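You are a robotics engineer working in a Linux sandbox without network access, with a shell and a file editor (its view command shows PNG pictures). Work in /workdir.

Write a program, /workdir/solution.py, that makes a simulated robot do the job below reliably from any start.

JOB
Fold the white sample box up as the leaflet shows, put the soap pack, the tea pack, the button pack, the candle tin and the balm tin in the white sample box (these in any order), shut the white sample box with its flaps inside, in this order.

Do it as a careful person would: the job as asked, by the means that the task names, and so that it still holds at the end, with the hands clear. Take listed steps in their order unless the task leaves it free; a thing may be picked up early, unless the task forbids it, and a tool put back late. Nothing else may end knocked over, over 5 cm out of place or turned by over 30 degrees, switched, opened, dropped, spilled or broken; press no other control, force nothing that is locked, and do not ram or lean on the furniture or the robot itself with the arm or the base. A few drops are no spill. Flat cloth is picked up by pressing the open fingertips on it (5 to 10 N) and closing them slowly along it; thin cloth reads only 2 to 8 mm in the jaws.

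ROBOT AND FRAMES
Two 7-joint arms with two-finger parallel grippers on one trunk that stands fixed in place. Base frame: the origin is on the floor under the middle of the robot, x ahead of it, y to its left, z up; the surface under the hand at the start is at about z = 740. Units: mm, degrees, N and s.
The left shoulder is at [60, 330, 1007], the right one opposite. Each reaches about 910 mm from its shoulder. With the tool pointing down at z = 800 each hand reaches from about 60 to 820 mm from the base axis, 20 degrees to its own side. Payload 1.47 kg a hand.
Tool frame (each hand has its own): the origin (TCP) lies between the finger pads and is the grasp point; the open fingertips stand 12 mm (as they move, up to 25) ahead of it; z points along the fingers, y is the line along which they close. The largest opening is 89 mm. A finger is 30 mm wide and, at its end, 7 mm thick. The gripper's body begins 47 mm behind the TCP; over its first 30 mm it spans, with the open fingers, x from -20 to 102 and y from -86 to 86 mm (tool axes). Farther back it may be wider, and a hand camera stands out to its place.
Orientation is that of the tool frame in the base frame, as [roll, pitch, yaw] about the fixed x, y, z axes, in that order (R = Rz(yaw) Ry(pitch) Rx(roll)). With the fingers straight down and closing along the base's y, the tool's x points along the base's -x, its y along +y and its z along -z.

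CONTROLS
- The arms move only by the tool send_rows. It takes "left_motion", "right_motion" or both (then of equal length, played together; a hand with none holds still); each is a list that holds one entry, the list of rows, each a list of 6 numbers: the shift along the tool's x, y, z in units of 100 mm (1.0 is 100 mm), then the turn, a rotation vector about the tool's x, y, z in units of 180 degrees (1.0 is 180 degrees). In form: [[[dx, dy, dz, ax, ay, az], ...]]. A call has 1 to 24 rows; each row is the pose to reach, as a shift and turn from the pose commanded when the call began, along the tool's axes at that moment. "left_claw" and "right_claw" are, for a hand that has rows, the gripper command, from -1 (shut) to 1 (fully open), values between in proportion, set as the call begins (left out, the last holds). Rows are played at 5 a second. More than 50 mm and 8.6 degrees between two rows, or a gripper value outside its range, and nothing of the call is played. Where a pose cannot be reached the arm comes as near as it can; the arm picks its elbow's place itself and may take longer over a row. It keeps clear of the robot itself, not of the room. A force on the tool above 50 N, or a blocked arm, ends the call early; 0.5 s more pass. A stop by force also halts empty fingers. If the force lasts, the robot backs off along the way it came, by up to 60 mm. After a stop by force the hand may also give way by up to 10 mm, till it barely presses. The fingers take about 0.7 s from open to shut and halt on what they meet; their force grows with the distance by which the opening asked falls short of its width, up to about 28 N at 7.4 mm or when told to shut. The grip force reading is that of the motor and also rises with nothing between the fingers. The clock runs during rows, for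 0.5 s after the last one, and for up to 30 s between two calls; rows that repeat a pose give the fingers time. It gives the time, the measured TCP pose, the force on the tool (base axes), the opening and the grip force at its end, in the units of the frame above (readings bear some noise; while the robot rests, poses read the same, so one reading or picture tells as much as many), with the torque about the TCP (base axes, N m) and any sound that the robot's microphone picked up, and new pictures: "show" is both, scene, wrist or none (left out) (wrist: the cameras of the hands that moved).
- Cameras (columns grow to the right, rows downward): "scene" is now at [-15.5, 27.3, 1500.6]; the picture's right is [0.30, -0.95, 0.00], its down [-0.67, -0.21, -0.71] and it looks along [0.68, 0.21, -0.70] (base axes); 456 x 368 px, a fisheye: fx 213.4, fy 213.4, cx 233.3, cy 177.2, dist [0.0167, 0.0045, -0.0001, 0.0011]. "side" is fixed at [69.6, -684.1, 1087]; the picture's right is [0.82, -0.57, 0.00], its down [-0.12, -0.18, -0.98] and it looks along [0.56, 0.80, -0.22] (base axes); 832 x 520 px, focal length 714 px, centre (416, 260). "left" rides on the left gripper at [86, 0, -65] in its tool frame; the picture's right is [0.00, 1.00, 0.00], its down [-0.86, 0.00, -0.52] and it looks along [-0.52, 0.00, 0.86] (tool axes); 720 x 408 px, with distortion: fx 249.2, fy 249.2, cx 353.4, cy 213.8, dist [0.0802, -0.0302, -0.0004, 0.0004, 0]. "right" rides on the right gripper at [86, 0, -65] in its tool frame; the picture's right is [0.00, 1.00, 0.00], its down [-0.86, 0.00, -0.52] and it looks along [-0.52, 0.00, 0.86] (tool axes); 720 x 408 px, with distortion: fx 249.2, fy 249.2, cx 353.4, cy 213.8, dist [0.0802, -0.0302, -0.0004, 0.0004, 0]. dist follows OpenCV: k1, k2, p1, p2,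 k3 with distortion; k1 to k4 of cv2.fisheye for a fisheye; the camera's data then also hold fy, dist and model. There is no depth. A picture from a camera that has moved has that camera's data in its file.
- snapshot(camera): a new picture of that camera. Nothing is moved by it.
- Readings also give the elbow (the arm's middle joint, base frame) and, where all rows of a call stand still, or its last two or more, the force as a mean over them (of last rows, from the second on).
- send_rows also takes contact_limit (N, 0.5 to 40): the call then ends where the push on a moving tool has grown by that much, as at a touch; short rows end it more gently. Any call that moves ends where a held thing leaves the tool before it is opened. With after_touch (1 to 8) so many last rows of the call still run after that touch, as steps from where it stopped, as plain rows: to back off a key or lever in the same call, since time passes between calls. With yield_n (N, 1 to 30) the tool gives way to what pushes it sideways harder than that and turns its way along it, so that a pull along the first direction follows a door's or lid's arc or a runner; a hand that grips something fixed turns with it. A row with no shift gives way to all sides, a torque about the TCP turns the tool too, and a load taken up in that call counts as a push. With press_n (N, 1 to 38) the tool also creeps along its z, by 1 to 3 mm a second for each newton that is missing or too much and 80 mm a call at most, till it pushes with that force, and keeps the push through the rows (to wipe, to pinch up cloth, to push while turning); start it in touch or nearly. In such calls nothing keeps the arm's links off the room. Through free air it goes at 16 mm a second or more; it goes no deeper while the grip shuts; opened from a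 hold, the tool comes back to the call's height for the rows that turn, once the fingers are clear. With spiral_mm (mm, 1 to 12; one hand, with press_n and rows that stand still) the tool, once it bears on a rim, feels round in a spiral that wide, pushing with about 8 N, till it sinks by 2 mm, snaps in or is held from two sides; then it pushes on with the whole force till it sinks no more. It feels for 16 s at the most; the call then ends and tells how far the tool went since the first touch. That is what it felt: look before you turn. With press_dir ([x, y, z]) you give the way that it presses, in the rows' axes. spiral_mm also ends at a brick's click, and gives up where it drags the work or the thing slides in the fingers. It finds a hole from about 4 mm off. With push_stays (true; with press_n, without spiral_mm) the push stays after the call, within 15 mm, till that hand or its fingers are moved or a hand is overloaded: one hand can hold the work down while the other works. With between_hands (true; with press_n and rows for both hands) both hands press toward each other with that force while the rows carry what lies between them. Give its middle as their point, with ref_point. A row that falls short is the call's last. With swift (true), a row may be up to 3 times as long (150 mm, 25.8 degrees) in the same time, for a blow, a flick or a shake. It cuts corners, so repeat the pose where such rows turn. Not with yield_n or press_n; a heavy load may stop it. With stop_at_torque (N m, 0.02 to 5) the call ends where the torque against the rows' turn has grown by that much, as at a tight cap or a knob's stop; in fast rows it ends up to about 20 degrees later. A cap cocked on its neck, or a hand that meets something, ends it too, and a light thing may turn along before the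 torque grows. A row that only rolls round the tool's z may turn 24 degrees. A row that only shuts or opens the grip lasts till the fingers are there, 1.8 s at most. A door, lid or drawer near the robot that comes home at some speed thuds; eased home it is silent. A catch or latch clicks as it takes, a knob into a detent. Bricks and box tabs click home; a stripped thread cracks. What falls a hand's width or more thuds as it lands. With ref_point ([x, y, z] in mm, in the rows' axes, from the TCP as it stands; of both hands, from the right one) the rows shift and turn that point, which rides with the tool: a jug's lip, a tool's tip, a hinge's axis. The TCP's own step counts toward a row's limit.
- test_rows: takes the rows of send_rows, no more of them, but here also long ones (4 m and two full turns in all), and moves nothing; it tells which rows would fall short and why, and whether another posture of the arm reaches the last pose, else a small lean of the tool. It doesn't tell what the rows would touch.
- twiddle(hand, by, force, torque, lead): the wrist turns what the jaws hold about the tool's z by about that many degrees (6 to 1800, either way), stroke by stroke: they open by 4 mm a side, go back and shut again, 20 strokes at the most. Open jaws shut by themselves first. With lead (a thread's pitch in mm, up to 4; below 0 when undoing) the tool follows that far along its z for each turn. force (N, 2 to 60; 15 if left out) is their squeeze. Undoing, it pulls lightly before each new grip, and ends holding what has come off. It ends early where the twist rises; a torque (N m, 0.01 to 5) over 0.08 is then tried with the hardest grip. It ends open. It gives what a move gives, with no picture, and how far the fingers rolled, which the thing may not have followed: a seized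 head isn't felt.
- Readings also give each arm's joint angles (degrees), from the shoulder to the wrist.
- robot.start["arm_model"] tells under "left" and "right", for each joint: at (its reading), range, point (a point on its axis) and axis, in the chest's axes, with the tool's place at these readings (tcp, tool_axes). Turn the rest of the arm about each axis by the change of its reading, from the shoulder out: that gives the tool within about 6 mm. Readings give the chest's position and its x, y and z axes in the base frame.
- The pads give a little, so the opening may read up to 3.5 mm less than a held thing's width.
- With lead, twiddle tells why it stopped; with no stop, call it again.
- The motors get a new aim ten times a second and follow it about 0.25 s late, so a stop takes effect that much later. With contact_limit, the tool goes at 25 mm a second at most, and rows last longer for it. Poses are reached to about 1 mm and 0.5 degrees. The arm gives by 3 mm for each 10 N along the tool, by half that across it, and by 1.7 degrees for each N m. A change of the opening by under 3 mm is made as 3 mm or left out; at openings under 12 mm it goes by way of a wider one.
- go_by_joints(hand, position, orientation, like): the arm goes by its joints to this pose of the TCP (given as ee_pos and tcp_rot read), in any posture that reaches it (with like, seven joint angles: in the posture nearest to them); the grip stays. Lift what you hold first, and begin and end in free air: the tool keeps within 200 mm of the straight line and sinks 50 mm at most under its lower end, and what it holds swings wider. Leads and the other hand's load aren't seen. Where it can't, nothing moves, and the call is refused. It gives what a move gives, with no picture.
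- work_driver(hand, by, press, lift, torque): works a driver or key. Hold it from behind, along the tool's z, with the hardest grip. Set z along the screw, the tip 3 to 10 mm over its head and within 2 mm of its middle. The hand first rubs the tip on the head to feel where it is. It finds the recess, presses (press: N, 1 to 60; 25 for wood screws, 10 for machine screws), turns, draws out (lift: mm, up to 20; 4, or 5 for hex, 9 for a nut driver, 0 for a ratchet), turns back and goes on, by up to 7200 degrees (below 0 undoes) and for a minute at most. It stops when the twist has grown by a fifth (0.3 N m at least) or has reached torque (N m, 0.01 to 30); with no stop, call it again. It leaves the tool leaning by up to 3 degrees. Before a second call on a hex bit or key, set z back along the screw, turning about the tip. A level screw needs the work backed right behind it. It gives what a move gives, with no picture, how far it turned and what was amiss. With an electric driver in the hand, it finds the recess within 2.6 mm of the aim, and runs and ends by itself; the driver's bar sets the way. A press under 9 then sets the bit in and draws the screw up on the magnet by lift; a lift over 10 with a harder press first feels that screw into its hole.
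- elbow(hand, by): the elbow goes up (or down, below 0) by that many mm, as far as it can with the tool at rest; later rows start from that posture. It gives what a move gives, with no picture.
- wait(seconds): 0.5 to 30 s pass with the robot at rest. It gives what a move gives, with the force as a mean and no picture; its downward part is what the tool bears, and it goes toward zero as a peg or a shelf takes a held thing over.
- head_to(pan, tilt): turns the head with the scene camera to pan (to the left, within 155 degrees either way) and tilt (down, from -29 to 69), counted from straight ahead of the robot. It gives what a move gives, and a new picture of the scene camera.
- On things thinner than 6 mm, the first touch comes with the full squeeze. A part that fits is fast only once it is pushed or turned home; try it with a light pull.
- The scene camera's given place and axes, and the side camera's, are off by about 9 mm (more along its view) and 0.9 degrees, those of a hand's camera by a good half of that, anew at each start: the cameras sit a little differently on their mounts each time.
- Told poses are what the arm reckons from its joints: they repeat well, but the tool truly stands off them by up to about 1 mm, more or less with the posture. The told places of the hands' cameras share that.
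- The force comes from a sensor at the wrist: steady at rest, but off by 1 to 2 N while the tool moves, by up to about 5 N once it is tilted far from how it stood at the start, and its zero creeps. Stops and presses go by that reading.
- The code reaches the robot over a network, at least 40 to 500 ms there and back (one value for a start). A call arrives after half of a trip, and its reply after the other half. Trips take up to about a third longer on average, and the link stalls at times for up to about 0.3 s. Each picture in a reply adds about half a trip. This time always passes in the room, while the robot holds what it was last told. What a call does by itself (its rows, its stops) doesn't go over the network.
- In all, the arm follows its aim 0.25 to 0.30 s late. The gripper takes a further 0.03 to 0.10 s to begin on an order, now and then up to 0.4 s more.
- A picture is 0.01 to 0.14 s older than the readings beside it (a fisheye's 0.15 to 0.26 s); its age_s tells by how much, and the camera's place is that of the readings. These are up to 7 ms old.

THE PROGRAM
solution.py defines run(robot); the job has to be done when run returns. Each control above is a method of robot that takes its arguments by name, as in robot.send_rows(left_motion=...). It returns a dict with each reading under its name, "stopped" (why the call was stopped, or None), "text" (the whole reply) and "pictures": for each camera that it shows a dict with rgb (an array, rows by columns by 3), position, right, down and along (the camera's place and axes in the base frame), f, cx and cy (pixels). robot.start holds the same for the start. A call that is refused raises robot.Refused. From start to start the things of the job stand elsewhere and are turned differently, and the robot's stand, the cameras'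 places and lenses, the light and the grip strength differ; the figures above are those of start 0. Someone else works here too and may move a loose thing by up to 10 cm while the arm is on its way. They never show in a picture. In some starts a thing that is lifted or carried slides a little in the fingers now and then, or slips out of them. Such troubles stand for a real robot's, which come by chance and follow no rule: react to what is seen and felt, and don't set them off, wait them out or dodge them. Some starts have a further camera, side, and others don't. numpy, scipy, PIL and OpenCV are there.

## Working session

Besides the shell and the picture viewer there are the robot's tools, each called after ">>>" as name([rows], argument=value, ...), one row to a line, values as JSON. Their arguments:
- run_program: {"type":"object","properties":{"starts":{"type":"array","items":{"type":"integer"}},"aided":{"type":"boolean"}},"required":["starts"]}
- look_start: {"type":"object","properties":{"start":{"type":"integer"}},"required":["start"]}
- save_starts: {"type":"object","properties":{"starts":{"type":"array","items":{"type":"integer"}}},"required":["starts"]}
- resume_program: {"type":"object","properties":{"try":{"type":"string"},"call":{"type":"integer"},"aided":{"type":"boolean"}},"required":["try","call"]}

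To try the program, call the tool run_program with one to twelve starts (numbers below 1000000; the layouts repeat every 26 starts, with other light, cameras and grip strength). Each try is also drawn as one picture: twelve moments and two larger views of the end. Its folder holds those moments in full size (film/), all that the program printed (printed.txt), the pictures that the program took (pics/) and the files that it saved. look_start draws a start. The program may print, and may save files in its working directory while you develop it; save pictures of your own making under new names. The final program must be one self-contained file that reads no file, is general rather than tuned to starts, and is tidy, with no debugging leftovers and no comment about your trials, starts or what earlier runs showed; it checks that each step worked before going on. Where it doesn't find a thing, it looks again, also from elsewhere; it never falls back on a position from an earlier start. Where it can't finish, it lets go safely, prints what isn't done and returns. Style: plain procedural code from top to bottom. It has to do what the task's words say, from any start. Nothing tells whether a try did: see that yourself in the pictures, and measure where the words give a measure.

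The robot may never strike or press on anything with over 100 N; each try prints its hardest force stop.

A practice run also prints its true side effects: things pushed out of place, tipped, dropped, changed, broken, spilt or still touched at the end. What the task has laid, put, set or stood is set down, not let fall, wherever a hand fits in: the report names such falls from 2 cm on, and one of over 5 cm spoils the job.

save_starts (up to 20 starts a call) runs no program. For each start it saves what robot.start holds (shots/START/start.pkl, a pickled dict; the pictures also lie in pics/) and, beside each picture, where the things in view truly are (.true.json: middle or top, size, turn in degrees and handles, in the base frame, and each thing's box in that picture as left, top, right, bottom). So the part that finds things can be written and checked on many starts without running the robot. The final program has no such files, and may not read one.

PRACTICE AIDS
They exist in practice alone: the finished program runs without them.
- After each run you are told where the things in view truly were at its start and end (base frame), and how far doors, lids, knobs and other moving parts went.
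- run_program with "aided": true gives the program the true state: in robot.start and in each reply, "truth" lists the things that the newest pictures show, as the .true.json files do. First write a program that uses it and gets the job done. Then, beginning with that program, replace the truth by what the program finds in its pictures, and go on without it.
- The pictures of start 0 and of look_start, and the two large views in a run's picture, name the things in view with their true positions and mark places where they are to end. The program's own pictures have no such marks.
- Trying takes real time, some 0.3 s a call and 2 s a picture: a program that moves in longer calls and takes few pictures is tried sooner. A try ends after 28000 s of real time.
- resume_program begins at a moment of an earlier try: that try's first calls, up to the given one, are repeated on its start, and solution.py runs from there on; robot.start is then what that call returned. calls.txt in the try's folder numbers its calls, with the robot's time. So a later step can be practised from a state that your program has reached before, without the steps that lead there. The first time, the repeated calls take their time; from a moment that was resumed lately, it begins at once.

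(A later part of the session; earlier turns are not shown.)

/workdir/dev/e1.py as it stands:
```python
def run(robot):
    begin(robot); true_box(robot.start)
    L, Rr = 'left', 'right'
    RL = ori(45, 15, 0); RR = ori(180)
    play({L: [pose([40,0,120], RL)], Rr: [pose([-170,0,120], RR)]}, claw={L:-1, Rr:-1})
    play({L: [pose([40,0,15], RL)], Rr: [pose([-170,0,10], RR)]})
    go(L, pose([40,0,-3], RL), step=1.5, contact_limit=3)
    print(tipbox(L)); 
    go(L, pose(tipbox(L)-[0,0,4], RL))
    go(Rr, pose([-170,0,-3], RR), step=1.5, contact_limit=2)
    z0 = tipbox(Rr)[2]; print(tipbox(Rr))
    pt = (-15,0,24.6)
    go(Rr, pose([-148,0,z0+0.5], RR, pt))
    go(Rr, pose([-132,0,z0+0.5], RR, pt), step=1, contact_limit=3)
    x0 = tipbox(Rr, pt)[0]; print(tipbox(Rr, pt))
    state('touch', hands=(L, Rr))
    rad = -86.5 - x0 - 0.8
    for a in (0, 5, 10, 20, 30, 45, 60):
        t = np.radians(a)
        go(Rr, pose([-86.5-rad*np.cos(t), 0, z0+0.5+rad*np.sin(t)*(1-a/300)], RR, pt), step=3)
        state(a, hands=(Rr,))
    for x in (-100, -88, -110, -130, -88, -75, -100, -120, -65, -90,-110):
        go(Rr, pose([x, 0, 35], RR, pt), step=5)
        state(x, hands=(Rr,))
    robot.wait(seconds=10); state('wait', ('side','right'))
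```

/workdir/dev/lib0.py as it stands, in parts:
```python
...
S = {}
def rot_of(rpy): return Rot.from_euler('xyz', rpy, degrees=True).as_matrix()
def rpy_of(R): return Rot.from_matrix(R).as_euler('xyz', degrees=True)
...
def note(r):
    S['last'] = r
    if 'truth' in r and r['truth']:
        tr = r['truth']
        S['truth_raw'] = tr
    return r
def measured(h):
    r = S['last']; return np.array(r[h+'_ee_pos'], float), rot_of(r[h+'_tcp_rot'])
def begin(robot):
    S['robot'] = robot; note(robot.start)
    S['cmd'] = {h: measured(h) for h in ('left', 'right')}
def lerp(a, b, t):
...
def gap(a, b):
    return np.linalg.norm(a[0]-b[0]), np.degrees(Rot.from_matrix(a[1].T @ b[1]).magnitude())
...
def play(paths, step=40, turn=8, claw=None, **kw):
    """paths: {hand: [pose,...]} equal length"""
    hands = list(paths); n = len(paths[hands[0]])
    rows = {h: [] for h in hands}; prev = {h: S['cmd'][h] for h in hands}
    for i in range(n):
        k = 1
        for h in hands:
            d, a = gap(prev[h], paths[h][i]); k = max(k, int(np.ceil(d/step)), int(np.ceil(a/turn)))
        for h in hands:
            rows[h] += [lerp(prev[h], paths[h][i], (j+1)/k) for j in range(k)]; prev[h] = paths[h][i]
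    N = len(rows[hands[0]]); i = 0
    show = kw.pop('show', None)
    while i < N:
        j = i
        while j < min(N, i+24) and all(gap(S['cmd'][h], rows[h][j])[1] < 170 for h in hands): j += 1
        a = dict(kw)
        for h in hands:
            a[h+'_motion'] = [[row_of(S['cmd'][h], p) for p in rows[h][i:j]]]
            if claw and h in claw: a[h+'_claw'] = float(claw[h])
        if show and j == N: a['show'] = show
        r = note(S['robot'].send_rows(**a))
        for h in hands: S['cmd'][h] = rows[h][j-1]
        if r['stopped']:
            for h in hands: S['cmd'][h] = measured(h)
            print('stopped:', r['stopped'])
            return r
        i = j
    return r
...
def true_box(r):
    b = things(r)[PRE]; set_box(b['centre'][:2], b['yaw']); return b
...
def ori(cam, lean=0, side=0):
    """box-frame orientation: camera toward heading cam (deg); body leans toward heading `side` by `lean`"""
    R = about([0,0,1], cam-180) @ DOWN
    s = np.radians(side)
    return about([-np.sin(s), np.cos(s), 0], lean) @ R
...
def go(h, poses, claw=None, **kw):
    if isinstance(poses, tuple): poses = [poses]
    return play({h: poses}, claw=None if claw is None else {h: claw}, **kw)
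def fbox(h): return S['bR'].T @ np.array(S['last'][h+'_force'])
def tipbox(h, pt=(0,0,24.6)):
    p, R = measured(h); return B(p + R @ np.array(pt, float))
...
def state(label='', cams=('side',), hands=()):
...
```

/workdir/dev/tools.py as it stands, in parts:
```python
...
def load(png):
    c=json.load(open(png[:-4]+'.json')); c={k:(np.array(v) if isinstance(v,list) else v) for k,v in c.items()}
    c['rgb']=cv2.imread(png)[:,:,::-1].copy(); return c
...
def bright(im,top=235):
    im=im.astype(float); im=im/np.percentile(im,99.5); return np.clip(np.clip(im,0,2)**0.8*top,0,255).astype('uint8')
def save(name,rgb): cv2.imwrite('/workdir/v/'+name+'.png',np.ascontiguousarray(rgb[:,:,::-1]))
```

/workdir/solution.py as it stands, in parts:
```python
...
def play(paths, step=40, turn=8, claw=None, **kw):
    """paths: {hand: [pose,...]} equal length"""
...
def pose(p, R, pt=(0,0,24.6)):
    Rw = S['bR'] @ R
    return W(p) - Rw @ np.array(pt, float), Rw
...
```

>>> run_program(starts=[16], aided=true)

```text
start 16: the program ran to its end; ended at 68 s after 47 calls; force stops 0; side effects: none; picture: runs/006_start16/film.png
truly, at the start (base frame, mm): white sample box middle [522.0, 226.0, 741.0], turned 71.0 degrees; soap pack middle [562.0, -31.0, 749.0], turned 84.0 degrees; white sample box inside top [520.0, 227.0, 743.0], turned 71.0 degrees; tea pack middle [442.0, -53.0, 749.0], turned 34.0 degrees; button pack middle [729.0, -140.0, 748.0], turned 12.0 degrees; candle tin middle [708.0, 10.0, 749.0], turned 114.0 degrees; balm tin middle [575.0, -137.0, 749.0], turned 24.0 degrees; white sample box back wall middle [425.0, 261.0, 741.0], turned to -0.0 degrees (shut 90.0, open 0.0); white sample box lid middle [332.0, 293.0, 741.0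], turned to 0.0 degrees (shut 90.0, open 0.0); white sample box left back ear middle [388.0, 154.0, 741.0], turned to 0.0 degrees (shut 90.0, open 0.0); white sample box left lid wing middle [295.0, 198.0, 741.0], turned to 0.0 degrees (shut 90.0, open 0.0); white sample box right back ear middle [463.0, 367.0, 741.0], turned to 0.0 degrees (shut 90.0, open 0.0); white sample box right lid wing middle [363.0, 391.0, 741.0], turned to 0.0 degrees (shut 90.0, open 0.0); white sample box left front ear middle [581.0, 86.0, 741.0], turned to -0.0 degrees (shut 90.0, open 0.0); white sample box left side middle [484.0, 120.0, 741.0], turned to -0.0 degrees (shut 90.0, open 0.0); white sample box lid flap middle [244.0, 324.0, 741.0], turned to 0.0 degrees (shut 90.0, open 0.0)
truly, at the end (base frame, mm): white sample box middle [522.0, 226.0, 741.0], turned 71.0 degrees; soap pack middle [562.0, -31.0, 749.0], turned 84.0 degrees; white sample box inside top [520.0, 227.0, 743.0], turned 71.0 degrees; tea pack middle [442.0, -53.0, 749.0], turned 34.0 degrees; button pack middle [729.0, -140.0, 748.0], turned 12.0 degrees; candle tin middle [708.0, 10.0, 749.0], turned 114.0 degrees; balm tin middle [575.0, -137.0, 749.0], turned 24.0 degrees; white sample box left side middle [484.0, 120.0, 741.0], turned to -0.0 degrees (shut 90.0, open 0.0); white sample box left front ear middle [581.0, 86.0, 741.0], turned to -0.0 degrees (shut 90.0, open 0.0); white sample box left back ear middle [388.0, 154.0, 741.0], turned to 0.0 degrees (shut 90.0, open 0.0); white sample box front wall middle [619.0, 192.0, 741.0], turned to -0.0 degrees (shut 90.0, open 0.0); white sample box wall top middle [647.0, 182.0, 741.0], turned to -0.0 degrees (shut 90.0, open 0.0); white sample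 box back wall middle [425.0, 261.0, 741.0], turned to -0.0 degrees (shut 90.0, open 0.0); white sample box inner wall middle [675.0, 172.0, 741.0], turned to -0.0 degrees (shut 90.0, open 0.0); white sample box left lid wing middle [295.0, 198.0, 741.0], turned to 0.0 degrees (shut 90.0, open 0.0); white sample box right side middle [560.0, 333.0, 741.0], turned to -0.0 degrees (shut 90.0, open 0.0)
truly, parts that move: white sample box back wall turns from 90 (shut) to 0 (open) degrees: -0 at the start, -0 to -0 on the way, -0 at the end; white sample box lid turns from 90 (shut) to 0 (open) degrees: 0 at the start, 0 to 0 on the way, 0 at the end; white sample box left back ear turns from 90 (shut) to 0 (open) degrees: 0 at the start, 0 to 0 on the way, 0 at the end; white sample box left lid wing turns from 90 (shut) to 0 (open) degrees: 0 at the start, 0 to 0 on the way, 0 at the end; white sample box right back ear turns from 90 (shut) to 0 (open) degrees: 0 at the start, 0 to 0 on the way, 0 at the end; white sample box right lid wing turns from 90 (shut) to 0 (open) degrees: 0 at the start, 0 to 0 on the way, 0 at the end; white sample box left front ear turns from 90 (shut) to 0 (open) degrees: -0 at the start, -0 to -0 on the way, -0 at the end; white sample box left side turns from 90 (shut) to 0 (open) degrees: -0 at the start, -0 to -0 on the way, -0 at the end
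[ 27.8  23.7 125.4]
[-195.7  -12.3   81.1]
[-158.   -18.   165.7]
touch |  | box [0. 0. 1.] 0 tilt 0 ?RF,LID,LW,RW,FL l [  5.9  40.2 249.6] F[-0.7  0.2  0.5] r [-172.9  -15.9  165.7] F[-0.2  0.2 -0.1]
0 |  | box [0. 0. 1.] 0 tilt 0 ?RF,IW,LID,RW,FL r [-197.8  -12.6  165.6] F[ 0.   0.  -0.1]
5 |  | box [0. 0. 1.] 0 tilt 0 ?RF,IW,LID,RW,FL r [-197.8  -12.4  171.4] F[0.2 0.2 0. ]
10 |  | box [0. 0. 1.] 0 tilt 0 ?RF,IW,LID,RW,FL r [-196.7  -11.8  177.6] F[ 0.2 -0.  -0.2]
20 |  | box [0. 0. 1.] 0 tilt 0 ?RF,IW,LW,RW,FL r [-194.   -13.2  188.3] F[-0.2  0.  -0.2]
30 |  | box [0. 0. 1.] 0 tilt 0 ?RF,IW,LW,RW,FL r [-188.3  -13.6  197.1] F[0.4 0.3 0.3]
45 |  | box [0. 0. 1.] 0 tilt 0 ?RF,IW,LW,RW,FL r [-177.6  -14.9  207.8] F[ 0.2 -0.  -0.1]
60 |  | box [0. 0. 1.] 0 tilt 0 ?RF,IW,LW,RW,FL r [-163.2  -17.2  214.6] F[-0.1  0.3  0.2]
-100 |  | box [0. 0. 1.] 0 tilt 0 ?RF,RB,LID,RW,FL r [-141.4  -19.7  118.7] F[ 0.1 -0.1 -0.2]
-88 |  | box [0. 0. 1.] 0 tilt 0 ?RF,RB,LID,RW,FL r [-129.7  -21.4  119. ] F[ 0.2 -0.3 -0.4]
-110 |  | box [0. 0. 1.] 0 tilt 0 ?RF,RB,LID,RW,FL r [-150.8  -18.4  119. ] F[ 0.3  0.  -0.1]
-130 |  | box [0. 0. 1.] 0 tilt 0 ?RF,RB,LID,RW,FL r [-170.9  -16.5  119.2] F[ 0.1 -0.1 -0.1]
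-88 |  | box [0. 0. 1.] 0 tilt 0 ?RF,RB,LID,RW,FL r [-129.2  -21.5  118.3] F[-0.2 -0.5 -0.1]
-75 |  | box [0. 0. 1.] 0 tilt 0 ?RF,RB,LID,RW,FL r [-116.5  -23.6  118.6] F[ 0.4 -0.4  0.2]
-100 |  | box [0. 0. 1.] 0 tilt 0 ?RF,RB,LID,RW,FL r [-141.2  -19.7  118.5] F[-0.1 -0.3  0.3]
-120 |  | box [0. 0. 1.] 0 tilt 0 ?RF,RB,LID,RW,FL r [-160.4  -17.   119. ] F[-0.1 -0.1 -0.1]
-65 |  | box [0. 0. 1.] 0 tilt 0 ?RF,RB,LID,RW,FL r [-106.7  -24.8  118.7] F[-0.1 -0.4  0.3]
-90 |  | box [0. 0. 1.] 0 tilt 0 ?RF,RB,LID,RW,FL r [-130.7  -21.2  119.1] F[-0.2 -0.2  0.1]
-110 |  | box [0. 0. 1.] 0 tilt 0 ?RF,RB,LID,RW,FL r [-151.1  -19.1  118.6] F[ 0.3 -0.2  0.1]
wait |  | box [0. 0. 1.] 0 tilt 0 ?RF,RB,LID,RW,FL
```

```bash
cd /workdir/dev; ls ../runs/006_start16/pics | head -20 | tr '\n' ' '; python3 -c "
from tools import *
import glob
fs=sorted(glob.glob('../runs/006_start16/pics/*_side.png'))
save('o',np.hstack([bright(load(f)['rgb']) for f in (fs[1],fs[-2])]))
"
```

```text
000_left.json 000_left.png 000_right.json 000_right.png 000_scene.json 000_scene.png 000_side.json 000_side.png 011_side.json 011_side.png 013_side.json 013_side.png 015_side.json 015_side.png 018_side.json 018_side.png 020_side.json 020_side.png 022_side.json 022_side.png 
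```

View /workdir/v/o.png

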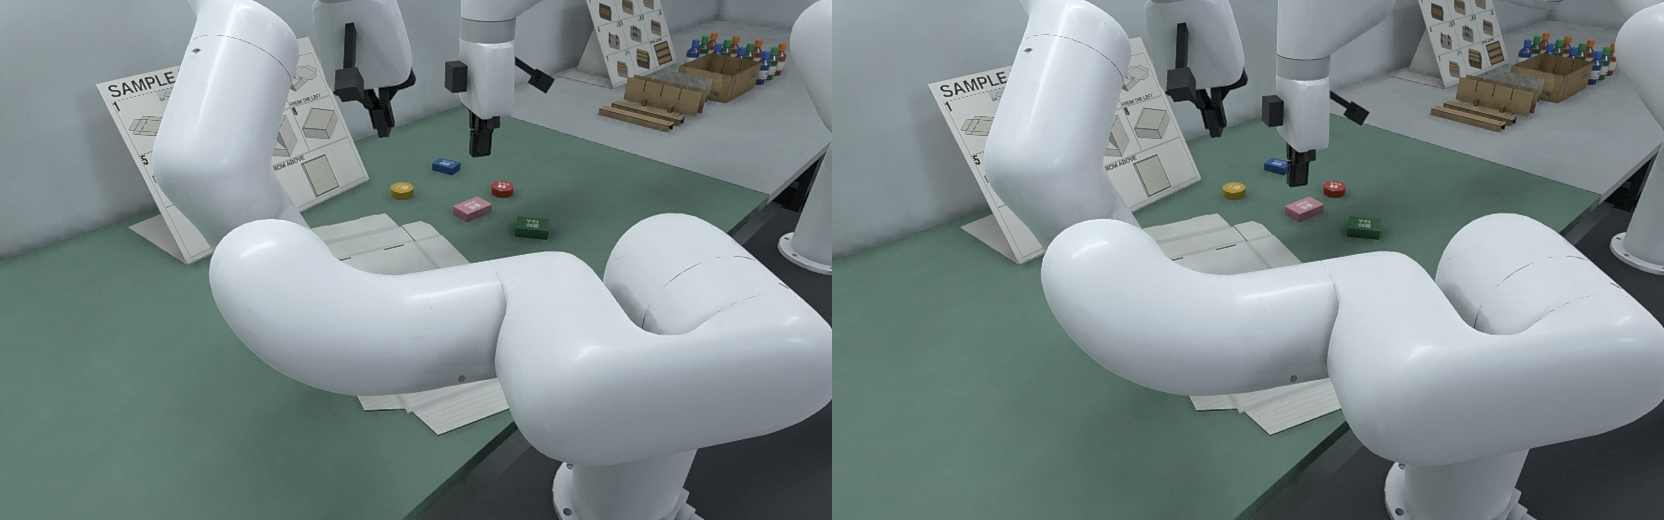

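```bash
cd /workdir/dev && cat > kin.py <<'EOF'

def rodrigues(a, t):
    K = np.array([[0, -a[2], a[1]], [a[2], 0, -a[0]], [-a[1], a[0], 0]])
    return np.eye(3) + np.sin(t)*K + (1-np.cos(t))*K@K
def fk(h, q):
    m = S['model'][h]; R = np.eye(3); t = S['chest'].copy(); pts = []; axs = []
    for i in range(7):
        a = np.array(m['axis'][i]); a = a/np.linalg.norm(a); p = np.array(m['point'][i])
        pts.append(R@p+t); axs.append(R@a)
        Q = rodrigues(a, np.radians(q[i]-m['at'][i])); t = R@(p-Q@p)+t; R = R@Q
    return R@np.array(m['tcp'])+t, R@np.array(m['tool_axes']).T, np.array(pts), np.array(axs)
def ik(h, target, q, iters=60, pull=0.15):
    rng = np.array(S['model'][h]['range']); q = np.array(q, float); mid = rng.mean(1); half = (rng[:,1]-rng[:,0])/2
    for it in range(iters):
        p, R, pts, axs = fk(h, q)
        e = np.r_[(target[0]-p)/300, Rot.from_matrix(target[1]@R.T).as_rotvec()]
        J = np.vstack([np.cross(axs, p-pts).T/300, axs.T])
        Ji = J.T@np.linalg.inv(J@J.T+1e-4*np.eye(6))
        g = -((q-mid)/half)**7*3
        g[:3] += np.cross(axs[:3], pts[3]-pts[:3])[:, 2]/300
        dq = Ji@e + (np.eye(7)-Ji@J)@g*(pull if it < iters-6 else 0)
        dq *= min(1, 0.35/np.abs(dq).max()) if np.abs(dq).max() > 0 else 1
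        q = np.clip(q+np.degrees(dq), rng[:,0]+1, rng[:,1]-1)
    p, R, pts, axs = fk(h, q); d, a = gap((p, R), target)
    return q, d+5*a, float(np.min(half-np.abs(q-mid))), pts[3]
def posture(h, target):
    best = None
    s = 1 if h == 'left' else -1
    for j7 in (-120, 0, 120):
        q, err, margin, el = ik(h, target, [20*s, 10, 0, 90, 0, 75, j7])
        sc = -err*10 + min(margin, 35) + el[2]/20
        if best is None or sc > best[0]: best = (sc, q, err, margin, el)
    return best[1:]
def travel(h, target):
    q, err, margin, el = posture(h, target)
    r = note(S['robot'].go_by_joints(hand=h, position=[float(v) for v in target[0]], orientation=[float(v) for v in rpy_of(target[1])], like=[float(v) for v in q]))
    S['cmd'][h] = target
    d, a = gap(measured(h), target)
    if d > 3 or a > 1.5 or err > 2 or margin < 15: print('travel', h, 'off', round(d,1), round(a,1), 'ik', q, round(err,1), round(margin), r[h+'_joint angles'], r['stopped'])
    return r
EOF
python3 - <<'EOF'
import re
s=open('/workdir/dev/lib0.py').read()
s=s.replace("    S['robot'] = robot; note(robot.start)\n","    S['robot'] = robot; note(robot.start); S['model'] = robot.start.get('arm_model', MODEL); S['chest'] = np.array([0, 0, 1007.])\n")
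s=s.replace("""        i = j
    return r""","""        for h in hands:
            d, a_ = gap(measured(h), S['cmd'][h])
            if d > 8 or a_ > 4:
                print('SHORT', h, round(d,1), round(a_,1), r[h+'_joint angles'], [l for l in r['text'].split('\\n') if ':' not in l[:24] and 'allow' not in l])
                raise SystemExit
        i = j
    return r""")
s=s.replace("print('stopped:', r['stopped'])","if 'as was asked' not in r['stopped']: print('stopped:', r['stopped'])")
import pickle
m=pickle.load(open('/workdir/shots/0/start.pkl','rb'))['arm_model']
s+="MODEL = "+repr(m)+"\n"
open('/workdir/dev/lib0.py','w').write(s)
EOF
cat lib0.py kin.py > lib.py; python3 - <<'EOF'
import sys,time; sys.path.insert(0,'/workdir/dev')
from lib import *
S['model']=MODEL; S['chest']=np.array([0,0,1007.])
print(fk('left',[33.3, 29.0, -21.4, 101.0, 1.0, 17.8, -163.5])[:2], rot_of([179.9, 35.1, 179.8]))
print(fk('right',[-78.1, 54.7, 80.6, 139.2, -71.3, 58.3, -127.1])[:2])
for h in ('left','right'):
  for cam in range(0,360,45):
    t=time.time(); print(h,cam,posture(h,(np.array([520,0,780.]),ori(cam))),round(time.time()-t,2))
EOF
```

```text
(array([740.1, 169.7, 930.6]), array([[-0.8,  0. ,  0.6],
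       [ 0. ,  1. , -0. ],
       [-0.6, -0. , -0.8]])) [[-0.8  0.   0.6]
 [ 0.   1.  -0. ]
 [-0.6  0.  -0.8]]
(array([ 451. , -300.1,  764.4]), array([[-1.,  0.,  0.],
       [ 0.,  1., -0.],
       [-0., -0., -1.]]))
left 0 (array([ 33.8,  32.4,   2. , 105. ,  -1.6,  42.6,  36.7]), np.float64(1.946572085834192e-13), 75.98557727025408, array([ 226.2,  216.5, 1226.3])) 0.12
left 45 (array([ 36.5,  32.4,  -0.9, 105. ,   0.7,  42.6,  80.2]), np.float64(4.1651753437390475e-13), 75.98217564109878, array([ 222.3,  211.1, 1226.4])) 0.12
left 90 (array([ 46.9,  33.1, -12.4, 104.9,   9.9,  43.1, 119.1]), np.float64(5.641771166667063e-13), 55.86589761076226, array([ 207. ,  189.7, 1224.6])) 0.09
left 135 (array([ 77.3,  45.3, -49.2, 102.5,  42.6,  52.8, 144. ]), np.float64(3.434265723520607e-13), 30.957870328759924, array([ 149.9,  112. , 1188.7])) 0.09
left 180 (array([  10.1,   36.3,   28.8,  104.2,  -23.5,   45.6, -129. ]), np.float64(3.5033590457270255e-13), 45.95822769486179, array([ 262.8,  268.1, 1215.9])) 0.09
left 225 (array([ 30.7,  32.5,   5.4, 105. ,  -4.3,  42.7, -96.5]), np.float64(1.6715511646425213e-13), 76.01620183839815, array([ 230.7,  222.7, 1226. ])) 0.13
left 270 (array([ 35.1,  32.4,   0.6, 105. ,  -0.5,  42.6, -54. ]), np.float64(3.8427089790288414e-13), 75.98573351445266, array([ 224.4,  213.9, 1226.4])) 0.12
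left 315 (array([ 37.2,  32.4,  -1.8, 105. ,   1.4,  42.6, -10.3]), np.float64(2.5363967508750846e-13), 75.98615621136814, array([ 221.2,  209.5, 1226.3])) 0.12
right 0 (array([ 28.7,  32.6,   7.7, 105. ,  -6.1,  42.8,  39.7]), np.float64(3.6947958550628815e-13), 76.04260887934305, array([ 233.7, -227. , 1225.6])) 0.12
right 45 (array([ 27.3,  32.7,   9.3, 104.9,  -7.4,  42.9,  -4.5]), np.float64(3.091501183439293e-13), 76.0707729599994, array([ 235.7, -229.8, 1225.3])) 0.1
right 90 (array([ 26.1,  32.9,  10.6, 104.9,  -8.4,  43. , -48.8]), np.float64(3.320701089082216e-13), 76.10117272480383, array([ 237.5, -232.3, 1225. ])) 0.09
right 135 (array([ 23.8,  33.2,  13.2, 104.8, -10.5,  43.2, -92.4]), np.float64(4.144351179178648e-13), 76.16707470839368, array([ 241. , -237.2, 1224.3])) 0.11
right 180 (array([   8.4,   36.9,   30.8,  104. ,  -25.3,   46. , -127.9]), np.float64(1.411923927008524e-13), 47.09849902486671, array([ 265.9, -272.4, 1214.1])) 0.14
right 225 (array([ 77. ,  45.1, -48.9, 102.5,  42.2,  52.6, 144.3]), np.float64(5.965070469890818e-13), 30.73505351092561, array([ 150.6, -113. , 1189.4])) 0.12
right 270 (array([ 42.9,  32.7,  -8. , 104.9,   6.3,  42.8, 121.5]), np.float64(3.2448366351230866e-13), 53.513984768985964, array([ 212.9, -198. , 1225.6])) 0.12
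right 315 (array([ 31. ,  32.5,   5.2, 105. ,  -4.1,  42.7,  83.4]), np.float64(4.3154676466793554e-13), 76.01167390160762, array([ 230.3, -222.3, 1226. ])) 0.11
```

```bash
cd /workdir/dev && python3 - <<'EOF'
s=open('e1.py').read()
s=s.replace("RL = ori(45, 15, 0)","RL = ori(-45, 15, 0)")
s=s.replace("    play({L: [pose([40,0,120], RL)], Rr: [pose([-170,0,120], RR)]}, claw={L:-1, Rr:-1})\n","    travel(L, pose([40,0,120], RL)); travel(Rr, pose([-170,0,120], RR))\n")
s=s.replace("Rr: [pose([-170,0,10], RR)]})","Rr: [pose([-170,0,10], RR)]}, claw={L:-1, Rr:-1})")
s=s.replace("hands=(Rr,))","('right',), hands=(Rr,))")
open('e1.py','w').write(s)
EOF
cat lib.py e1.py > ../solution.py
```

```text
(no output)
```

>>> run_program(starts=[16], aided=true)

```text
start 16: the program ran to its end; ended at 67 s after 48 calls; force stops 0; side effects: sample box is still touched; picture: runs/007_start16/film.png
truly, at the start (base frame, mm): white sample box middle [522.0, 226.0, 741.0], turned 71.0 degrees; soap pack middle [562.0, -31.0, 749.0], turned 84.0 degrees; white sample box inside top [520.0, 227.0, 743.0], turned 71.0 degrees; tea pack middle [442.0, -53.0, 749.0], turned 34.0 degrees; button pack middle [729.0, -140.0, 748.0], turned 12.0 degrees; candle tin middle [708.0, 10.0, 749.0], turned 114.0 degrees; balm tin middle [575.0, -137.0, 749.0], turned 24.0 degrees; white sample box back wall middle [425.0, 261.0, 741.0], turned to -0.0 degrees (shut 90.0, open 0.0); white sample box lid middle [332.0, 293.0, 741.0], turned to 0.0 degrees (shut 90.0, open 0.0); white sample box left back ear middle [388.0, 154.0, 741.0], turned to 0.0 degrees (shut 90.0, open 0.0); white sample box left lid wing middle [295.0, 198.0, 741.0], turned to 0.0 degrees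 (shut 90.0, open 0.0); white sample box right back ear middle [463.0, 367.0, 741.0], turned to 0.0 degrees (shut 90.0, open 0.0); white sample box right lid wing middle [363.0, 391.0, 741.0], turned to 0.0 degrees (shut 90.0, open 0.0); white sample box left front ear middle [581.0, 86.0, 741.0], turned to -0.0 degrees (shut 90.0, open 0.0); white sample box left side middle [484.0, 120.0, 741.0], turned to -0.0 degrees (shut 90.0, open 0.0); white sample box lid flap middle [244.0, 324.0, 741.0], turned to 0.0 degrees (shut 90.0, open 0.0)
truly, at the end (base frame, mm): white sample box middle [523.0, 229.0, 741.0], turned 71.0 degrees; soap pack middle [562.0, -31.0, 749.0], turned 84.0 degrees; white sample box inside top [522.0, 229.0, 743.0], turned 71.0 degrees; tea pack middle [442.0, -53.0, 749.0], turned 34.0 degrees; button pack middle [729.0, -140.0, 748.0], turned 12.0 degrees; candle tin middle [708.0, 10.0, 749.0], turned 114.0 degrees; balm tin middle [575.0, -137.0, 749.0], turned 24.0 degrees; white sample box left side middle [486.0, 122.0, 741.0], turned to -0.0 degrees (shut 90.0, open 0.0); white sample box right side middle [561.0, 336.0, 742.0], turned to 0.0 degrees (shut 90.0, open 0.0); white sample box front wall middle [621.0, 195.0, 741.0], turned to -0.0 degrees (shut 90.0, open 0.0); white sample box back wall middle [426.0, 263.0, 741.0], turned to 0.0 degrees (shut 90.0, open 0.0); white sample box left front ear middle [583.0, 88.0, 742.0], turned to 0.0 degrees (shut 90.0, open 0.0); white sample box left back ear middle [389.0, 156.0, 742.0], turned to 0.0 degrees (shut 90.0, open 0.0); white sample box right front ear middle [657.0, 302.0, 742.0], turned to -0.0 degrees (shut 90.0, open 0.0); white sample box right back ear middle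 [464.0, 369.0, 742.0], turned to 0.0 degrees (shut 90.0, open 0.0); white sample box wall top middle [649.0, 185.0, 741.0], turned to -0.0 degrees (shut 90.0, open 0.0)
truly, parts that move: white sample box back wall turns from 90 (shut) to 0 (open) degrees: -0 at the start, -0 to -0 on the way, 0 at the end; white sample box lid turns from 90 (shut) to 0 (open) degrees: 0 at the start, 0 to 0 on the way, 0 at the end; white sample box left back ear turns from 90 (shut) to 0 (open) degrees: 0 at the start, 0 to 0 on the way, 0 at the end; white sample box left lid wing turns from 90 (shut) to 0 (open) degrees: 0 at the start, 0 to 0 on the way, 0 at the end; white sample box right back ear turns from 90 (shut) to 0 (open) degrees: 0 at the start, 0 to 0 on the way, 0 at the end; white sample box right lid wing turns from 90 (shut) to 0 (open) degrees: 0 at the start, 0 to 0 on the way, 0 at the end; white sample box left front ear turns from 90 (shut) to 0 (open) degrees: -0 at the start, -0 to -0 on the way, 0 at the end; white sample box left side turns from 90 (shut) to 0 (open) degrees: -0 at the start, -0 to -0 on the way, -0 at the end
[40.9 -1.1  5.6]
[-170.5   -0.3   -0.1]
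[-136.4    0.     0.3]
touch |  | box [3. 0. 1.] 0 tilt 0 ?IW,LID,LW,RW,FL l [41.1 -1.2  5.9] F[-0.1 -0.1  0.6] r [-151.4   -0.     0.3] F[0.2 0.2 0. ]
0 |  | box [3. 0. 1.] 0 tilt 0 ?IW,LID,LW,RW,FL r [-151.7   -0.2    0.3] F[0.3 0.  0. ]
5 |  | box [3. 0. 1.] 0 tilt 0 ?IW,LID,LW,RW,FL r [-150.9    0.2    4.5] F[ 0.1 -0.3 -0.2]
10 |  | box [3. 0. 1.] 0 tilt 0 ?IW,LID,LW,RW,FL r [-151.     0.     8.3] F[-0.  -0.2 -0.1]
20 |  | box [3. 0. 1.] 0 tilt 0 ?IW,LID,LW,RW,FL r [-148.9   -0.6   16.3] F[-0.  -0.2 -0.2]
30 |  | box [3. 0. 1.] 0 tilt 0 ?IW,LID,LW,RW,FL r [-144.8   -0.8   22.2] F[ 0.  -0.1 -0.1]
45 |  | box [3. 0. 1.] 0 tilt 0 ?IW,LID,LW,RW,FL r [-137.4   -0.5   30.2] F[-0.   0.1  0. ]
60 |  | box [3. 0. 1.] 0 tilt 0 ?IW,LID,LW,RW,FL r [-126.6   -0.6   34.3] F[ 0.  -0.1  0.1]
-100 |  | box [3. 0. 1.] 0 tilt 0 ?IW,LID,LW,RW,FL r [-115.5   -0.1   34.8] F[ 0.1 -0.2 -0.2]
-88 |  | box [3. 0. 1.] 0 tilt 0 ?IW,LID,LW,RW,FL r [-103.9    0.1   34.2] F[ 0.1 -0.3 -0.1]
-110 |  | box [3. 0. 1.] 0 tilt 0 ?IW,LID,LW,RW,FL r [-126.2   -0.1   35.2] F[ 0.  -0.1  0. ]
-130 |  | box [3. 0. 1.] 0 tilt 0 ?IW,LID,LW,RW,FL r [-146.    -0.    35.4] F[-0.1 -0.4 -0.5]
-88 |  | box [3. 0. 1.] 0 tilt 0 ?IW,LID,LW,RW,FL r [-104.     0.1   34.9] F[ 0.1 -0.1 -0.3]
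-75 |  | box [3. 0. 1.] 0 tilt 0 ?IW,LID,LW,RW,FL r [-90.8  -0.1  34.7] F[ 0.1 -0.7 -0.2]
-100 |  | box [3. 0. 1.] 0 tilt 0 ?IW,LID,LW,RW,FL r [-115.6   -0.1   34.7] F[-0.1 -0.   0.1]
-120 |  | box [3. 0. 1.] 0 tilt 0 ?IW,LID,LW,RW,FL r [-135.9   -0.4   35.3] F[0.2 0.2 0.1]
-65 |  | box [3. 0. 1.] 0 tilt 0 ?IW,LID,LW,RW,FL r [-80.7   0.1  34.7] F[-0.  -0.2  0. ]
-90 |  | box [3. 0. 1.] 0 tilt 0 ?IW,LID,LW,RW,FL r [-105.9   -0.    34.4] F[ 0.4 -0.4  0. ]
-110 |  | box [3. 0. 1.] 0 tilt 0 ?IW,LID,LW,RW,FL r [-125.4    0.4   35.2] F[0.1 0.  0. ]
wait |  | box [3. 0. 1.] 0 tilt 0 ?IW,LID,LW,RW,FL
```

```bash
cd /workdir/dev && cat >> lib0.py <<'EOF'
def extra(r): return [l for l in r['text'].split('\n') if not l.startswith(('left', 'right', 'chest', 'head', 'time'))]
def hold(h, n=12, rows=3, d=None):
    R = S['cmd'][h][1]
    a = {h+'_motion': [[[0.]*6]*rows], 'press_n': n, 'push_stays': True, 'press_dir': [float(v) for v in R.T @ (np.array([0,0,-1.]) if d is None else d)]}
    r = note(S['robot'].send_rows(**a)); S['cmd'][h] = measured(h)
    return r
EOF
cat lib0.py kin.py > lib.py; python3 - <<'EOF'
s=open('e1.py').read()
s=s.replace("    go(L, pose(tipbox(L)-[0,0,4], RL))\n","    r = hold(L, 15); print(extra(r), tipbox(L), fbox(L))\n")
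open('e1.py','w').write(s)
EOF
cat lib.py e1.py > ../solution.py
```

```text
(no output)
```

>>> run_program(starts=[16], aided=true)

```text
start 16: the program ran to its end; ended at 66 s after 48 calls; force stops 0; side effects: sample box is still touched; picture: runs/008_start16/film.png
truly, at the start (base frame, mm): white sample box middle [522.0, 226.0, 741.0], turned 71.0 degrees; soap pack middle [562.0, -31.0, 749.0], turned 84.0 degrees; white sample box inside top [520.0, 227.0, 743.0], turned 71.0 degrees; tea pack middle [442.0, -53.0, 749.0], turned 34.0 degrees; button pack middle [729.0, -140.0, 748.0], turned 12.0 degrees; candle tin middle [708.0, 10.0, 749.0], turned 114.0 degrees; balm tin middle [575.0, -137.0, 749.0], turned 24.0 degrees; white sample box back wall middle [425.0, 261.0, 741.0], turned to -0.0 degrees (shut 90.0, open 0.0); white sample box lid middle [332.0, 293.0, 741.0], turned to 0.0 degrees (shut 90.0, open 0.0); white sample box left back ear middle [388.0, 154.0, 741.0], turned to 0.0 degrees (shut 90.0, open 0.0); white sample box left lid wing middle [295.0, 198.0, 741.0], turned to 0.0 degrees (shut 90.0, open 0.0); white sample box right back ear middle [463.0, 367.0, 741.0], turned to 0.0 degrees (shut 90.0, open 0.0); white sample box right lid wing middle [363.0, 391.0, 741.0], turned to 0.0 degrees (shut 90.0, open 0.0); white sample box left front ear middle [581.0, 86.0, 741.0], turned to -0.0 degrees (shut 90.0, open 0.0); white sample box left side middle [484.0, 120.0, 741.0], turned to -0.0 degrees (shut 90.0, open 0.0); white sample box lid flap middle [244.0, 324.0, 741.0], turned to 0.0 degrees (shut 90.0, open 0.0)
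truly, at the end (base frame, mm): white sample box middle [525.0, 227.0, 741.0], turned 71.0 degrees; soap pack middle [562.0, -31.0, 749.0], turned 84.0 degrees; white sample box inside top [523.0, 227.0, 743.0], turned 71.0 degrees; tea pack middle [442.0, -53.0, 749.0], turned 34.0 degrees; button pack middle [729.0, -140.0, 748.0], turned 12.0 degrees; candle tin middle [708.0, 10.0, 749.0], turned 114.0 degrees; balm tin middle [575.0, -137.0, 749.0], turned 24.0 degrees; white sample box left side middle [487.0, 120.0, 742.0], turned to 1.0 degrees (shut 90.0, open 0.0); white sample box right side middle [562.0, 334.0, 742.0], turned to 0.0 degrees (shut 90.0, open 0.0); white sample box front wall middle [622.0, 192.0, 741.0], turned to 0.0 degrees (shut 90.0, open 0.0); white sample box back wall middle [427.0, 261.0, 741.0], turned to 0.0 degrees (shut 90.0, open 0.0); white sample box left back ear middle [390.0, 154.0, 742.0], turned to 0.0 degrees (shut 90.0, open 0.0); white sample box left front ear middle [584.0, 86.0, 742.0], turned to -0.0 degrees (shut 90.0, open 0.0); white sample box right front ear middle [659.0, 299.0, 742.0], turned to 0.0 degrees (shut 90.0, open 0.0); white sample box right back ear middle [466.0, 367.0, 742.0], turned to 0.0 degrees (shut 90.0, open 0.0); white sample box wall top middle [650.0, 182.0, 742.0], turned to -0.0 degrees (shut 90.0, open 0.0)
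truly, parts that move: white sample box back wall turns from 90 (shut) to 0 (open) degrees: -0 at the start, -0 to -0 on the way, 0 at the end; white sample box lid turns from 90 (shut) to 0 (open) degrees: 0 at the start, 0 to 0 on the way, 0 at the end; white sample box left back ear turns from 90 (shut) to 0 (open) degrees: 0 at the start, 0 to 0 on the way, 0 at the end; white sample box left lid wing turns from 90 (shut) to 0 (open) degrees: 0 at the start, 0 to 0 on the way, 0 at the end; white sample box right back ear turns from 90 (shut) to 0 (open) degrees: 0 at the start, 0 to 0 on the way, 0 at the end; white sample box right lid wing turns from 90 (shut) to 0 (open) degrees: 0 at the start, 0 to 0 on the way, 0 at the end; white sample box left front ear turns from 90 (shut) to 0 (open) degrees: -0 at the start, -0 to -0 on the way, -0 at the end; white sample box left side turns from 90 (shut) to 0 (open) degrees: -0 at the start, -0 to 1 on the way, 1 at the end
[40.  -0.1  5.7]
[] [40.4 -1.5  4.6] [-2.3  6.  16.2]
[-171.     0.3   -0.3]
[-137.9   -0.1    0.9]
touch |  | box [ 2. -2.  1.] 0 tilt 0 ?IW,LID,LW,RW,FL l [41.2 -2.4  4.9] F[-1.1  3.1 13. ] r [-152.9   -0.1    1. ] F[0. 0. 0.]
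0 |  | box [ 2. -2.  1.] 0 tilt 0 ?IW,LID,LW,RW,FL r [-152.7   -0.6   -0.2] F[-0.7  0.3  1.3]
5 | LS=1 | box [ 2. -2.  1.] 0 tilt 0 ?IW,LID,LW,RW,FL r [-152.8   -0.1    3.1] F[-0.8 -0.2  0. ]
10 | LS=1 | box [ 2. -2.  1.] 0 tilt 0 ?IW,LID,LW,RW,FL r [-151.5   -0.6    8.6] F[ 0.2  0.2 -0.2]
20 | LS=1 | box [ 2. -2.  1.] 0 tilt 0 ?IW,LID,LW,RW,FL r [-149.7   -0.1   16.1] F[ 0.2 -0.3  0.2]
30 | LS=1 | box [ 2. -2.  1.] 0 tilt 0 ?IW,LID,LW,RW,FL r [-145.8   -0.3   22.2] F[ 0.3 -0.4 -0.5]
45 | LS=1 | box [ 2. -2.  1.] 0 tilt 0 ?IW,LID,LW,RW,FL r [-137.8   -0.    30.1] F[0.1 0.1 0. ]
60 | LS=1 | box [ 2. -2.  1.] 0 tilt 0 ?IW,LID,LW,RW,FL r [-127.4    0.1   34.3] F[-0.1 -0.  -0.2]
-100 | LS=1 | box [ 2. -2.  1.] 0 tilt 0 ?IW,LID,LW,RW,FL r [-115.1   -0.2   34.4] F[-0.  -0.5  0. ]
-88 | LS=1 | box [ 2. -3.  1.] 0 tilt 0 ?IW,LID,LW,RW,FL r [-103.2    0.4   34.5] F[ 0.3 -0.1 -0.2]
-110 | LS=1 | box [ 2. -3.  1.] 0 tilt 0 ?IW,LID,LW,RW,FL r [-125.9   -0.6   34.7] F[ 0.3 -0.1  0.1]
-130 | LS=1 | box [ 2. -3.  1.] 0 tilt 0 ?IW,LID,LW,RW,FL r [-145.9    0.6   33.6] F[ 0.2 -0.3 -0.4]
-88 | LS=1 | box [ 2. -3.  1.] 0 tilt 0 ?IW,LID,LW,RW,FL r [-104.     0.    33.9] F[-0.3  0.1 -0.2]
-75 | LS=1 | box [ 2. -3.  1.] 0 tilt 0 ?IW,LID,LW,RW,FL r [-91.1   0.2  34.2] F[-0.2 -0.1  0.1]
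-100 | LS=1 | box [ 2. -3.  1.] 0 tilt 0 ?IW,LID,LW,RW,FL r [-115.5    0.2   34.9] F[ 0.3 -0.3  0.5]
-120 | LS=1 | box [ 2. -3.  1.] 0 tilt 0 ?IW,LID,LW,RW,FL r [-135.4    0.3   34.9] F[ 0.3 -0.1 -0.1]
-65 | LS=1 | box [ 2. -3.  1.] 0 tilt 0 ?IW,LID,LW,RW,FL r [-80.8  -0.1  34.2] F[ 0.2  0.2 -0.1]
-90 | LS=1 | box [ 2. -3.  1.] 0 tilt 0 ?IW,LID,LW,RW,FL r [-105.4    0.2   33.8] F[-0.  -0.5  0. ]
-110 | LS=1 | box [ 2. -3.  1.] 0 tilt 0 ?IW,LID,LW,RW,FL r [-125.3    0.2   34.3] F[ 0.1 -0.1  0.2]
wait | LS=1 | box [ 2. -3.  1.] 0 tilt 0 ?IW,LID,LW,RW,FL
```

```bash
cd /workdir/dev && cat >> lib0.py <<'EOF'
def press(h, shifts, n, d, **kw):
    """shifts and d in box frame, from the present pose"""
    R = S['cmd'][h][1]; M = R.T @ S['bR']
    a = {h+'_motion': [[[float(v) for v in M @ np.array(s, float)/100] + [0., 0., 0.] for s in shifts]], 'press_n': n, 'press_dir': [float(v) for v in M @ np.array(d, float)]}
    r = note(S['robot'].send_rows(**a, **kw)); S['cmd'][h] = (measured(h)[0], R)
    if r['stopped']: print(r['stopped'])
    return r
EOF
cat lib0.py kin.py > lib.py; cat > e1.py <<'EOF'
def run(robot):
    begin(robot); true_box(robot.start)
    L, Rr = 'left', 'right'
    RL = ori(-45); RR = ori(180)
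    travel(L, pose([40,0,120], RL)); travel(Rr, pose([-170,0,120], RR))
    play({L: [pose([40,0,8], RL)], Rr: [pose([-170,0,5], RR)]}, claw={L:-1, Rr:-1}, step=20)
    r = hold(L, 22, 10); print(extra(r), tipbox(L), fbox(L))
    go(Rr, pose([-170,0,-3], RR), step=1.5, contact_limit=2)
    z0 = tipbox(Rr)[2]; print(tipbox(Rr))
    pt = (-15,0,24.6)
    go(Rr, pose([-143,0,z0+0.3], RR, pt))
    r = press(Rr, [(0,0,0)]*5, 5, (1,0,0)); print(tipbox(Rr, pt), fbox(Rr), extra(r))
    state('touch', ('right',), hands=(L, Rr))
    for k in range(4):
        r = press(Rr, [(0,0,i*1.5) for i in range(1,6)], 5, (1,0,0)); print(tipbox(Rr, pt), fbox(Rr), extra(r))
        state(k, ('right',), hands=(L, Rr))
    for x in (-115, -100, -88, -110, -130, -88, -75, -100, -120, -65, -90,-110):
        go(Rr, pose([x, 0, 30], RR, pt), step=5)
        state(x, ('right',), hands=(Rr,))
    robot.wait(seconds=10); state('wait', ('right',))
EOF
cat lib.py e1.py > ../solution.py
```

```text
(no output)
```

>>> run_program(starts=[16], aided=true)

```text
start 16: the program ran to its end; ended at 63 s after 42 calls; force stops 0; side effects: sample box is still touched; picture: runs/009_start16/film.png
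truly, at the start (base frame, mm): white sample box middle [522.0, 226.0, 741.0], turned 71.0 degrees; soap pack middle [562.0, -31.0, 749.0], turned 84.0 degrees; white sample box inside top [520.0, 227.0, 743.0], turned 71.0 degrees; tea pack middle [442.0, -53.0, 749.0], turned 34.0 degrees; button pack middle [729.0, -140.0, 748.0], turned 12.0 degrees; candle tin middle [708.0, 10.0, 749.0], turned 114.0 degrees; balm tin middle [575.0, -137.0, 749.0], turned 24.0 degrees; white sample box back wall middle [425.0, 261.0, 741.0], turned to -0.0 degrees (shut 90.0, open 0.0); white sample box lid middle [332.0, 293.0, 741.0], turned to 0.0 degrees (shut 90.0, open 0.0); white sample box left back ear middle [388.0, 154.0, 741.0], turned to 0.0 degrees (shut 90.0, open 0.0); white sample box left lid wing middle [295.0, 198.0, 741.0], turned to 0.0 degrees (shut 90.0, open 0.0); white sample box right back ear middle [463.0, 367.0, 741.0], turned to 0.0 degrees (shut 90.0, open 0.0); white sample box right lid wing middle [363.0, 391.0, 741.0], turned to 0.0 degrees (shut 90.0, open 0.0); white sample box left front ear middle [581.0, 86.0, 741.0], turned to -0.0 degrees (shut 90.0, open 0.0); white sample box left side middle [484.0, 120.0, 741.0], turned to -0.0 degrees (shut 90.0, open 0.0); white sample box lid flap middle [244.0, 324.0, 741.0], turned to 0.0 degrees (shut 90.0, open 0.0)
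truly, at the end (base frame, mm): white sample box middle [525.0, 227.0, 741.0], turned 71.0 degrees; soap pack middle [562.0, -31.0, 749.0], turned 84.0 degrees; white sample box inside top [523.0, 227.0, 743.0], turned 71.0 degrees; tea pack middle [442.0, -53.0, 749.0], turned 34.0 degrees; button pack middle [729.0, -140.0, 748.0], turned 12.0 degrees; candle tin middle [708.0, 10.0, 749.0], turned 114.0 degrees; balm tin middle [575.0, -137.0, 749.0], turned 24.0 degrees; white sample box left side middle [487.0, 120.0, 742.0], turned to 0.7 degrees (shut 90.0, open 0.0); white sample box right side middle [563.0, 333.0, 741.0], turned to 0.1 degrees (shut 90.0, open 0.0); white sample box front wall middle [623.0, 192.0, 741.0], turned to 0.0 degrees (shut 90.0, open 0.0); white sample box left back ear middle [391.0, 154.0, 742.0], turned to 0.0 degrees (shut 90.0, open 0.0); white sample box back wall middle [428.0, 261.0, 741.0], turned to 0.1 degrees (shut 90.0, open 0.0); white sample box left front ear middle [584.0, 86.0, 742.0], turned to -0.0 degrees (shut 90.0, open 0.0); white sample box right front ear middle [659.0, 299.0, 742.0], turned to 0.0 degrees (shut 90.0, open 0.0); white sample box right back ear middle [466.0, 367.0, 742.0], turned to 0.1 degrees (shut 90.0, open 0.0); white sample box wall top middle [651.0, 182.0, 742.0], turned to -0.0 degrees (shut 90.0, open 0.0)
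truly, parts that move: white sample box back wall turns from 90 (shut) to 0 (open) degrees: -0 at the start, -0 to 0.1 on the way, 0.1 at the end; white sample box lid turns from 90 (shut) to 0 (open) degrees: 0 at the start, 0 to 0 on the way, 0 at the end; white sample box left back ear turns from 90 (shut) to 0 (open) degrees: 0 at the start, 0 to 0 on the way, 0 at the end; white sample box left lid wing turns from 90 (shut) to 0 (open) degrees: 0 at the start, 0 to 0 on the way, 0 at the end; white sample box right back ear turns from 90 (shut) to 0 (open) degrees: 0 at the start, 0 to 0.1 on the way, 0.1 at the end; white sample box right lid wing turns from 90 (shut) to 0 (open) degrees: 0 at the start, 0 to 0 on the way, 0 at the end; white sample box left front ear turns from 90 (shut) to 0 (open) degrees: -0 at the start, -0 to -0 on the way, -0 at the end; white sample box left side turns from 90 (shut) to 0 (open) degrees: -0 at the start, -0 to 5.3 on the way, 0.7 at the end
[] [40.1 -1.7  2. ] [-1.9  8.  22.1]
[-170.4    0.8    0. ]
[-137.9   -1.    -0.2] [-6.3  0.6  2.7] []
touch |  | box [ 2. -2.  1.] 0 tilt 0 ?IW,LID,LW,RW,FL l [40.7 -2.7  2.2] F[-0.9  5.7 20.3] r [-152.9   -1.    -0.1] F[-6.3  0.6  2.7]
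[-137.7   -1.2    5.1] [-4.1 -0.8 -1.4] []
0 | LS=5 | box [ 2. -2.  1.] 0 tilt 0 ?IW,LID,LW,RW,FL l [40.8 -2.7  2.2] F[-0.9  5.5 21.9] r [-152.7   -1.1    5.2] F[-4.1 -0.8 -1.4]
[-128.9   -0.6   14.9] [ 0.1 -0.1  0.1] []
1 | LS=1 | box [ 2. -3.  1.] 0 tilt 0 ?IW,LID,LW,RW,FL l [40.8 -2.8  2.2] F[-1.   5.  21.7] r [-143.9   -0.6   14.9] F[ 0.1 -0.1  0.1]
[-118.5   -0.3   22.2] [0.2 0.1 0. ] []
2 | LS=1 | box [ 2. -3.  1.] 0 tilt 0 ?IW,LID,LW,RW,FL l [40.9 -2.8  2.2] F[-0.8  5.2 21.7] r [-133.5   -0.3   22.2] F[0.2 0.1 0. ]
[-107.6   -1.    30.1] [ 0.2 -0.3  0.2] []
3 | LS=1 | box [ 2. -3.  1.] 0 tilt 0 ?IW,LID,LW,RW,FL l [40.9 -2.9  2.2] F[-0.8  5.  21.7] r [-122.6   -1.    30.1] F[ 0.2 -0.3  0.2]
-115 | LS=1 | box [ 2. -3.  1.] 0 tilt 0 ?IW,LID,LW,RW,FL r [-129.7    1.    30.6] F[ 0.4 -0.2 -0.3]
-100 | LS=1 | box [ 2. -3.  1.] 0 tilt 0 ?IW,LID,LW,RW,FL r [-115.4    1.1   29.3] F[0.3 0.1 0.3]
-88 | LS=1 | box [ 2. -3.  1.] 0 tilt 0 ?IW,LID,LW,RW,FL r [-102.8    1.    29.8] F[-0.   0.1  0. ]
-110 | LS=1 | box [ 2. -3.  1.] 0 tilt 0 ?IW,LID,LW,RW,FL r [-124.7    1.5   30.3] F[ 0.2 -0.  -0.1]
-130 | LS=1 | box [ 2. -3.  1.] 0 tilt 0 ?IW,LID,LW,RW,FL r [-145.     1.    30.6] F[ 0.1 -0.2  0.2]
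-88 | LS=1 | box [ 2. -3.  1.] 0 tilt 0 ?IW,LID,LW,RW,FL r [-103.3    0.9   29.9] F[ 0.  -0.3  0.2]
-75 | LS=1 | box [ 2. -3.  1.] 0 tilt 0 ?IW,LID,LW,RW,FL r [-90.2   0.6  30.1] F[ 0.  -0.1  0.2]
-100 | LS=1 | box [ 2. -3.  1.] 0 tilt 0 ?IW,LID,LW,RW,FL r [-115.5    0.9   29.9] F[ 0.  -0.1 -0.2]
-120 | LS=1 | box [ 2. -3.  1.] 0 tilt 0 ?IW,LID,LW,RW,FL r [-135.3    0.9   30. ] F[ 0.3 -0.2 -0.1]
-65 | LS=1 | box [ 2. -3.  1.] 0 tilt 0 ?IW,LID,LW,RW,FL r [-80.    1.1  30.6] F[-0.1 -0.3  0.2]
-90 | LS=1 | box [ 2. -3.  1.] 0 tilt 0 ?IW,LID,LW,RW,FL r [-104.7    1.3   29.6] F[ 0.1 -0.2  0. ]
-110 | LS=1 | box [ 2. -3.  1.] 0 tilt 0 ?IW,LID,LW,RW,FL r [-125.2    0.6   30.4] F[-0.1 -0.3 -0.3]
wait | LS=1 | box [ 2. -3.  1.] 0 tilt 0 ?IW,LID,LW,RW,FL
```

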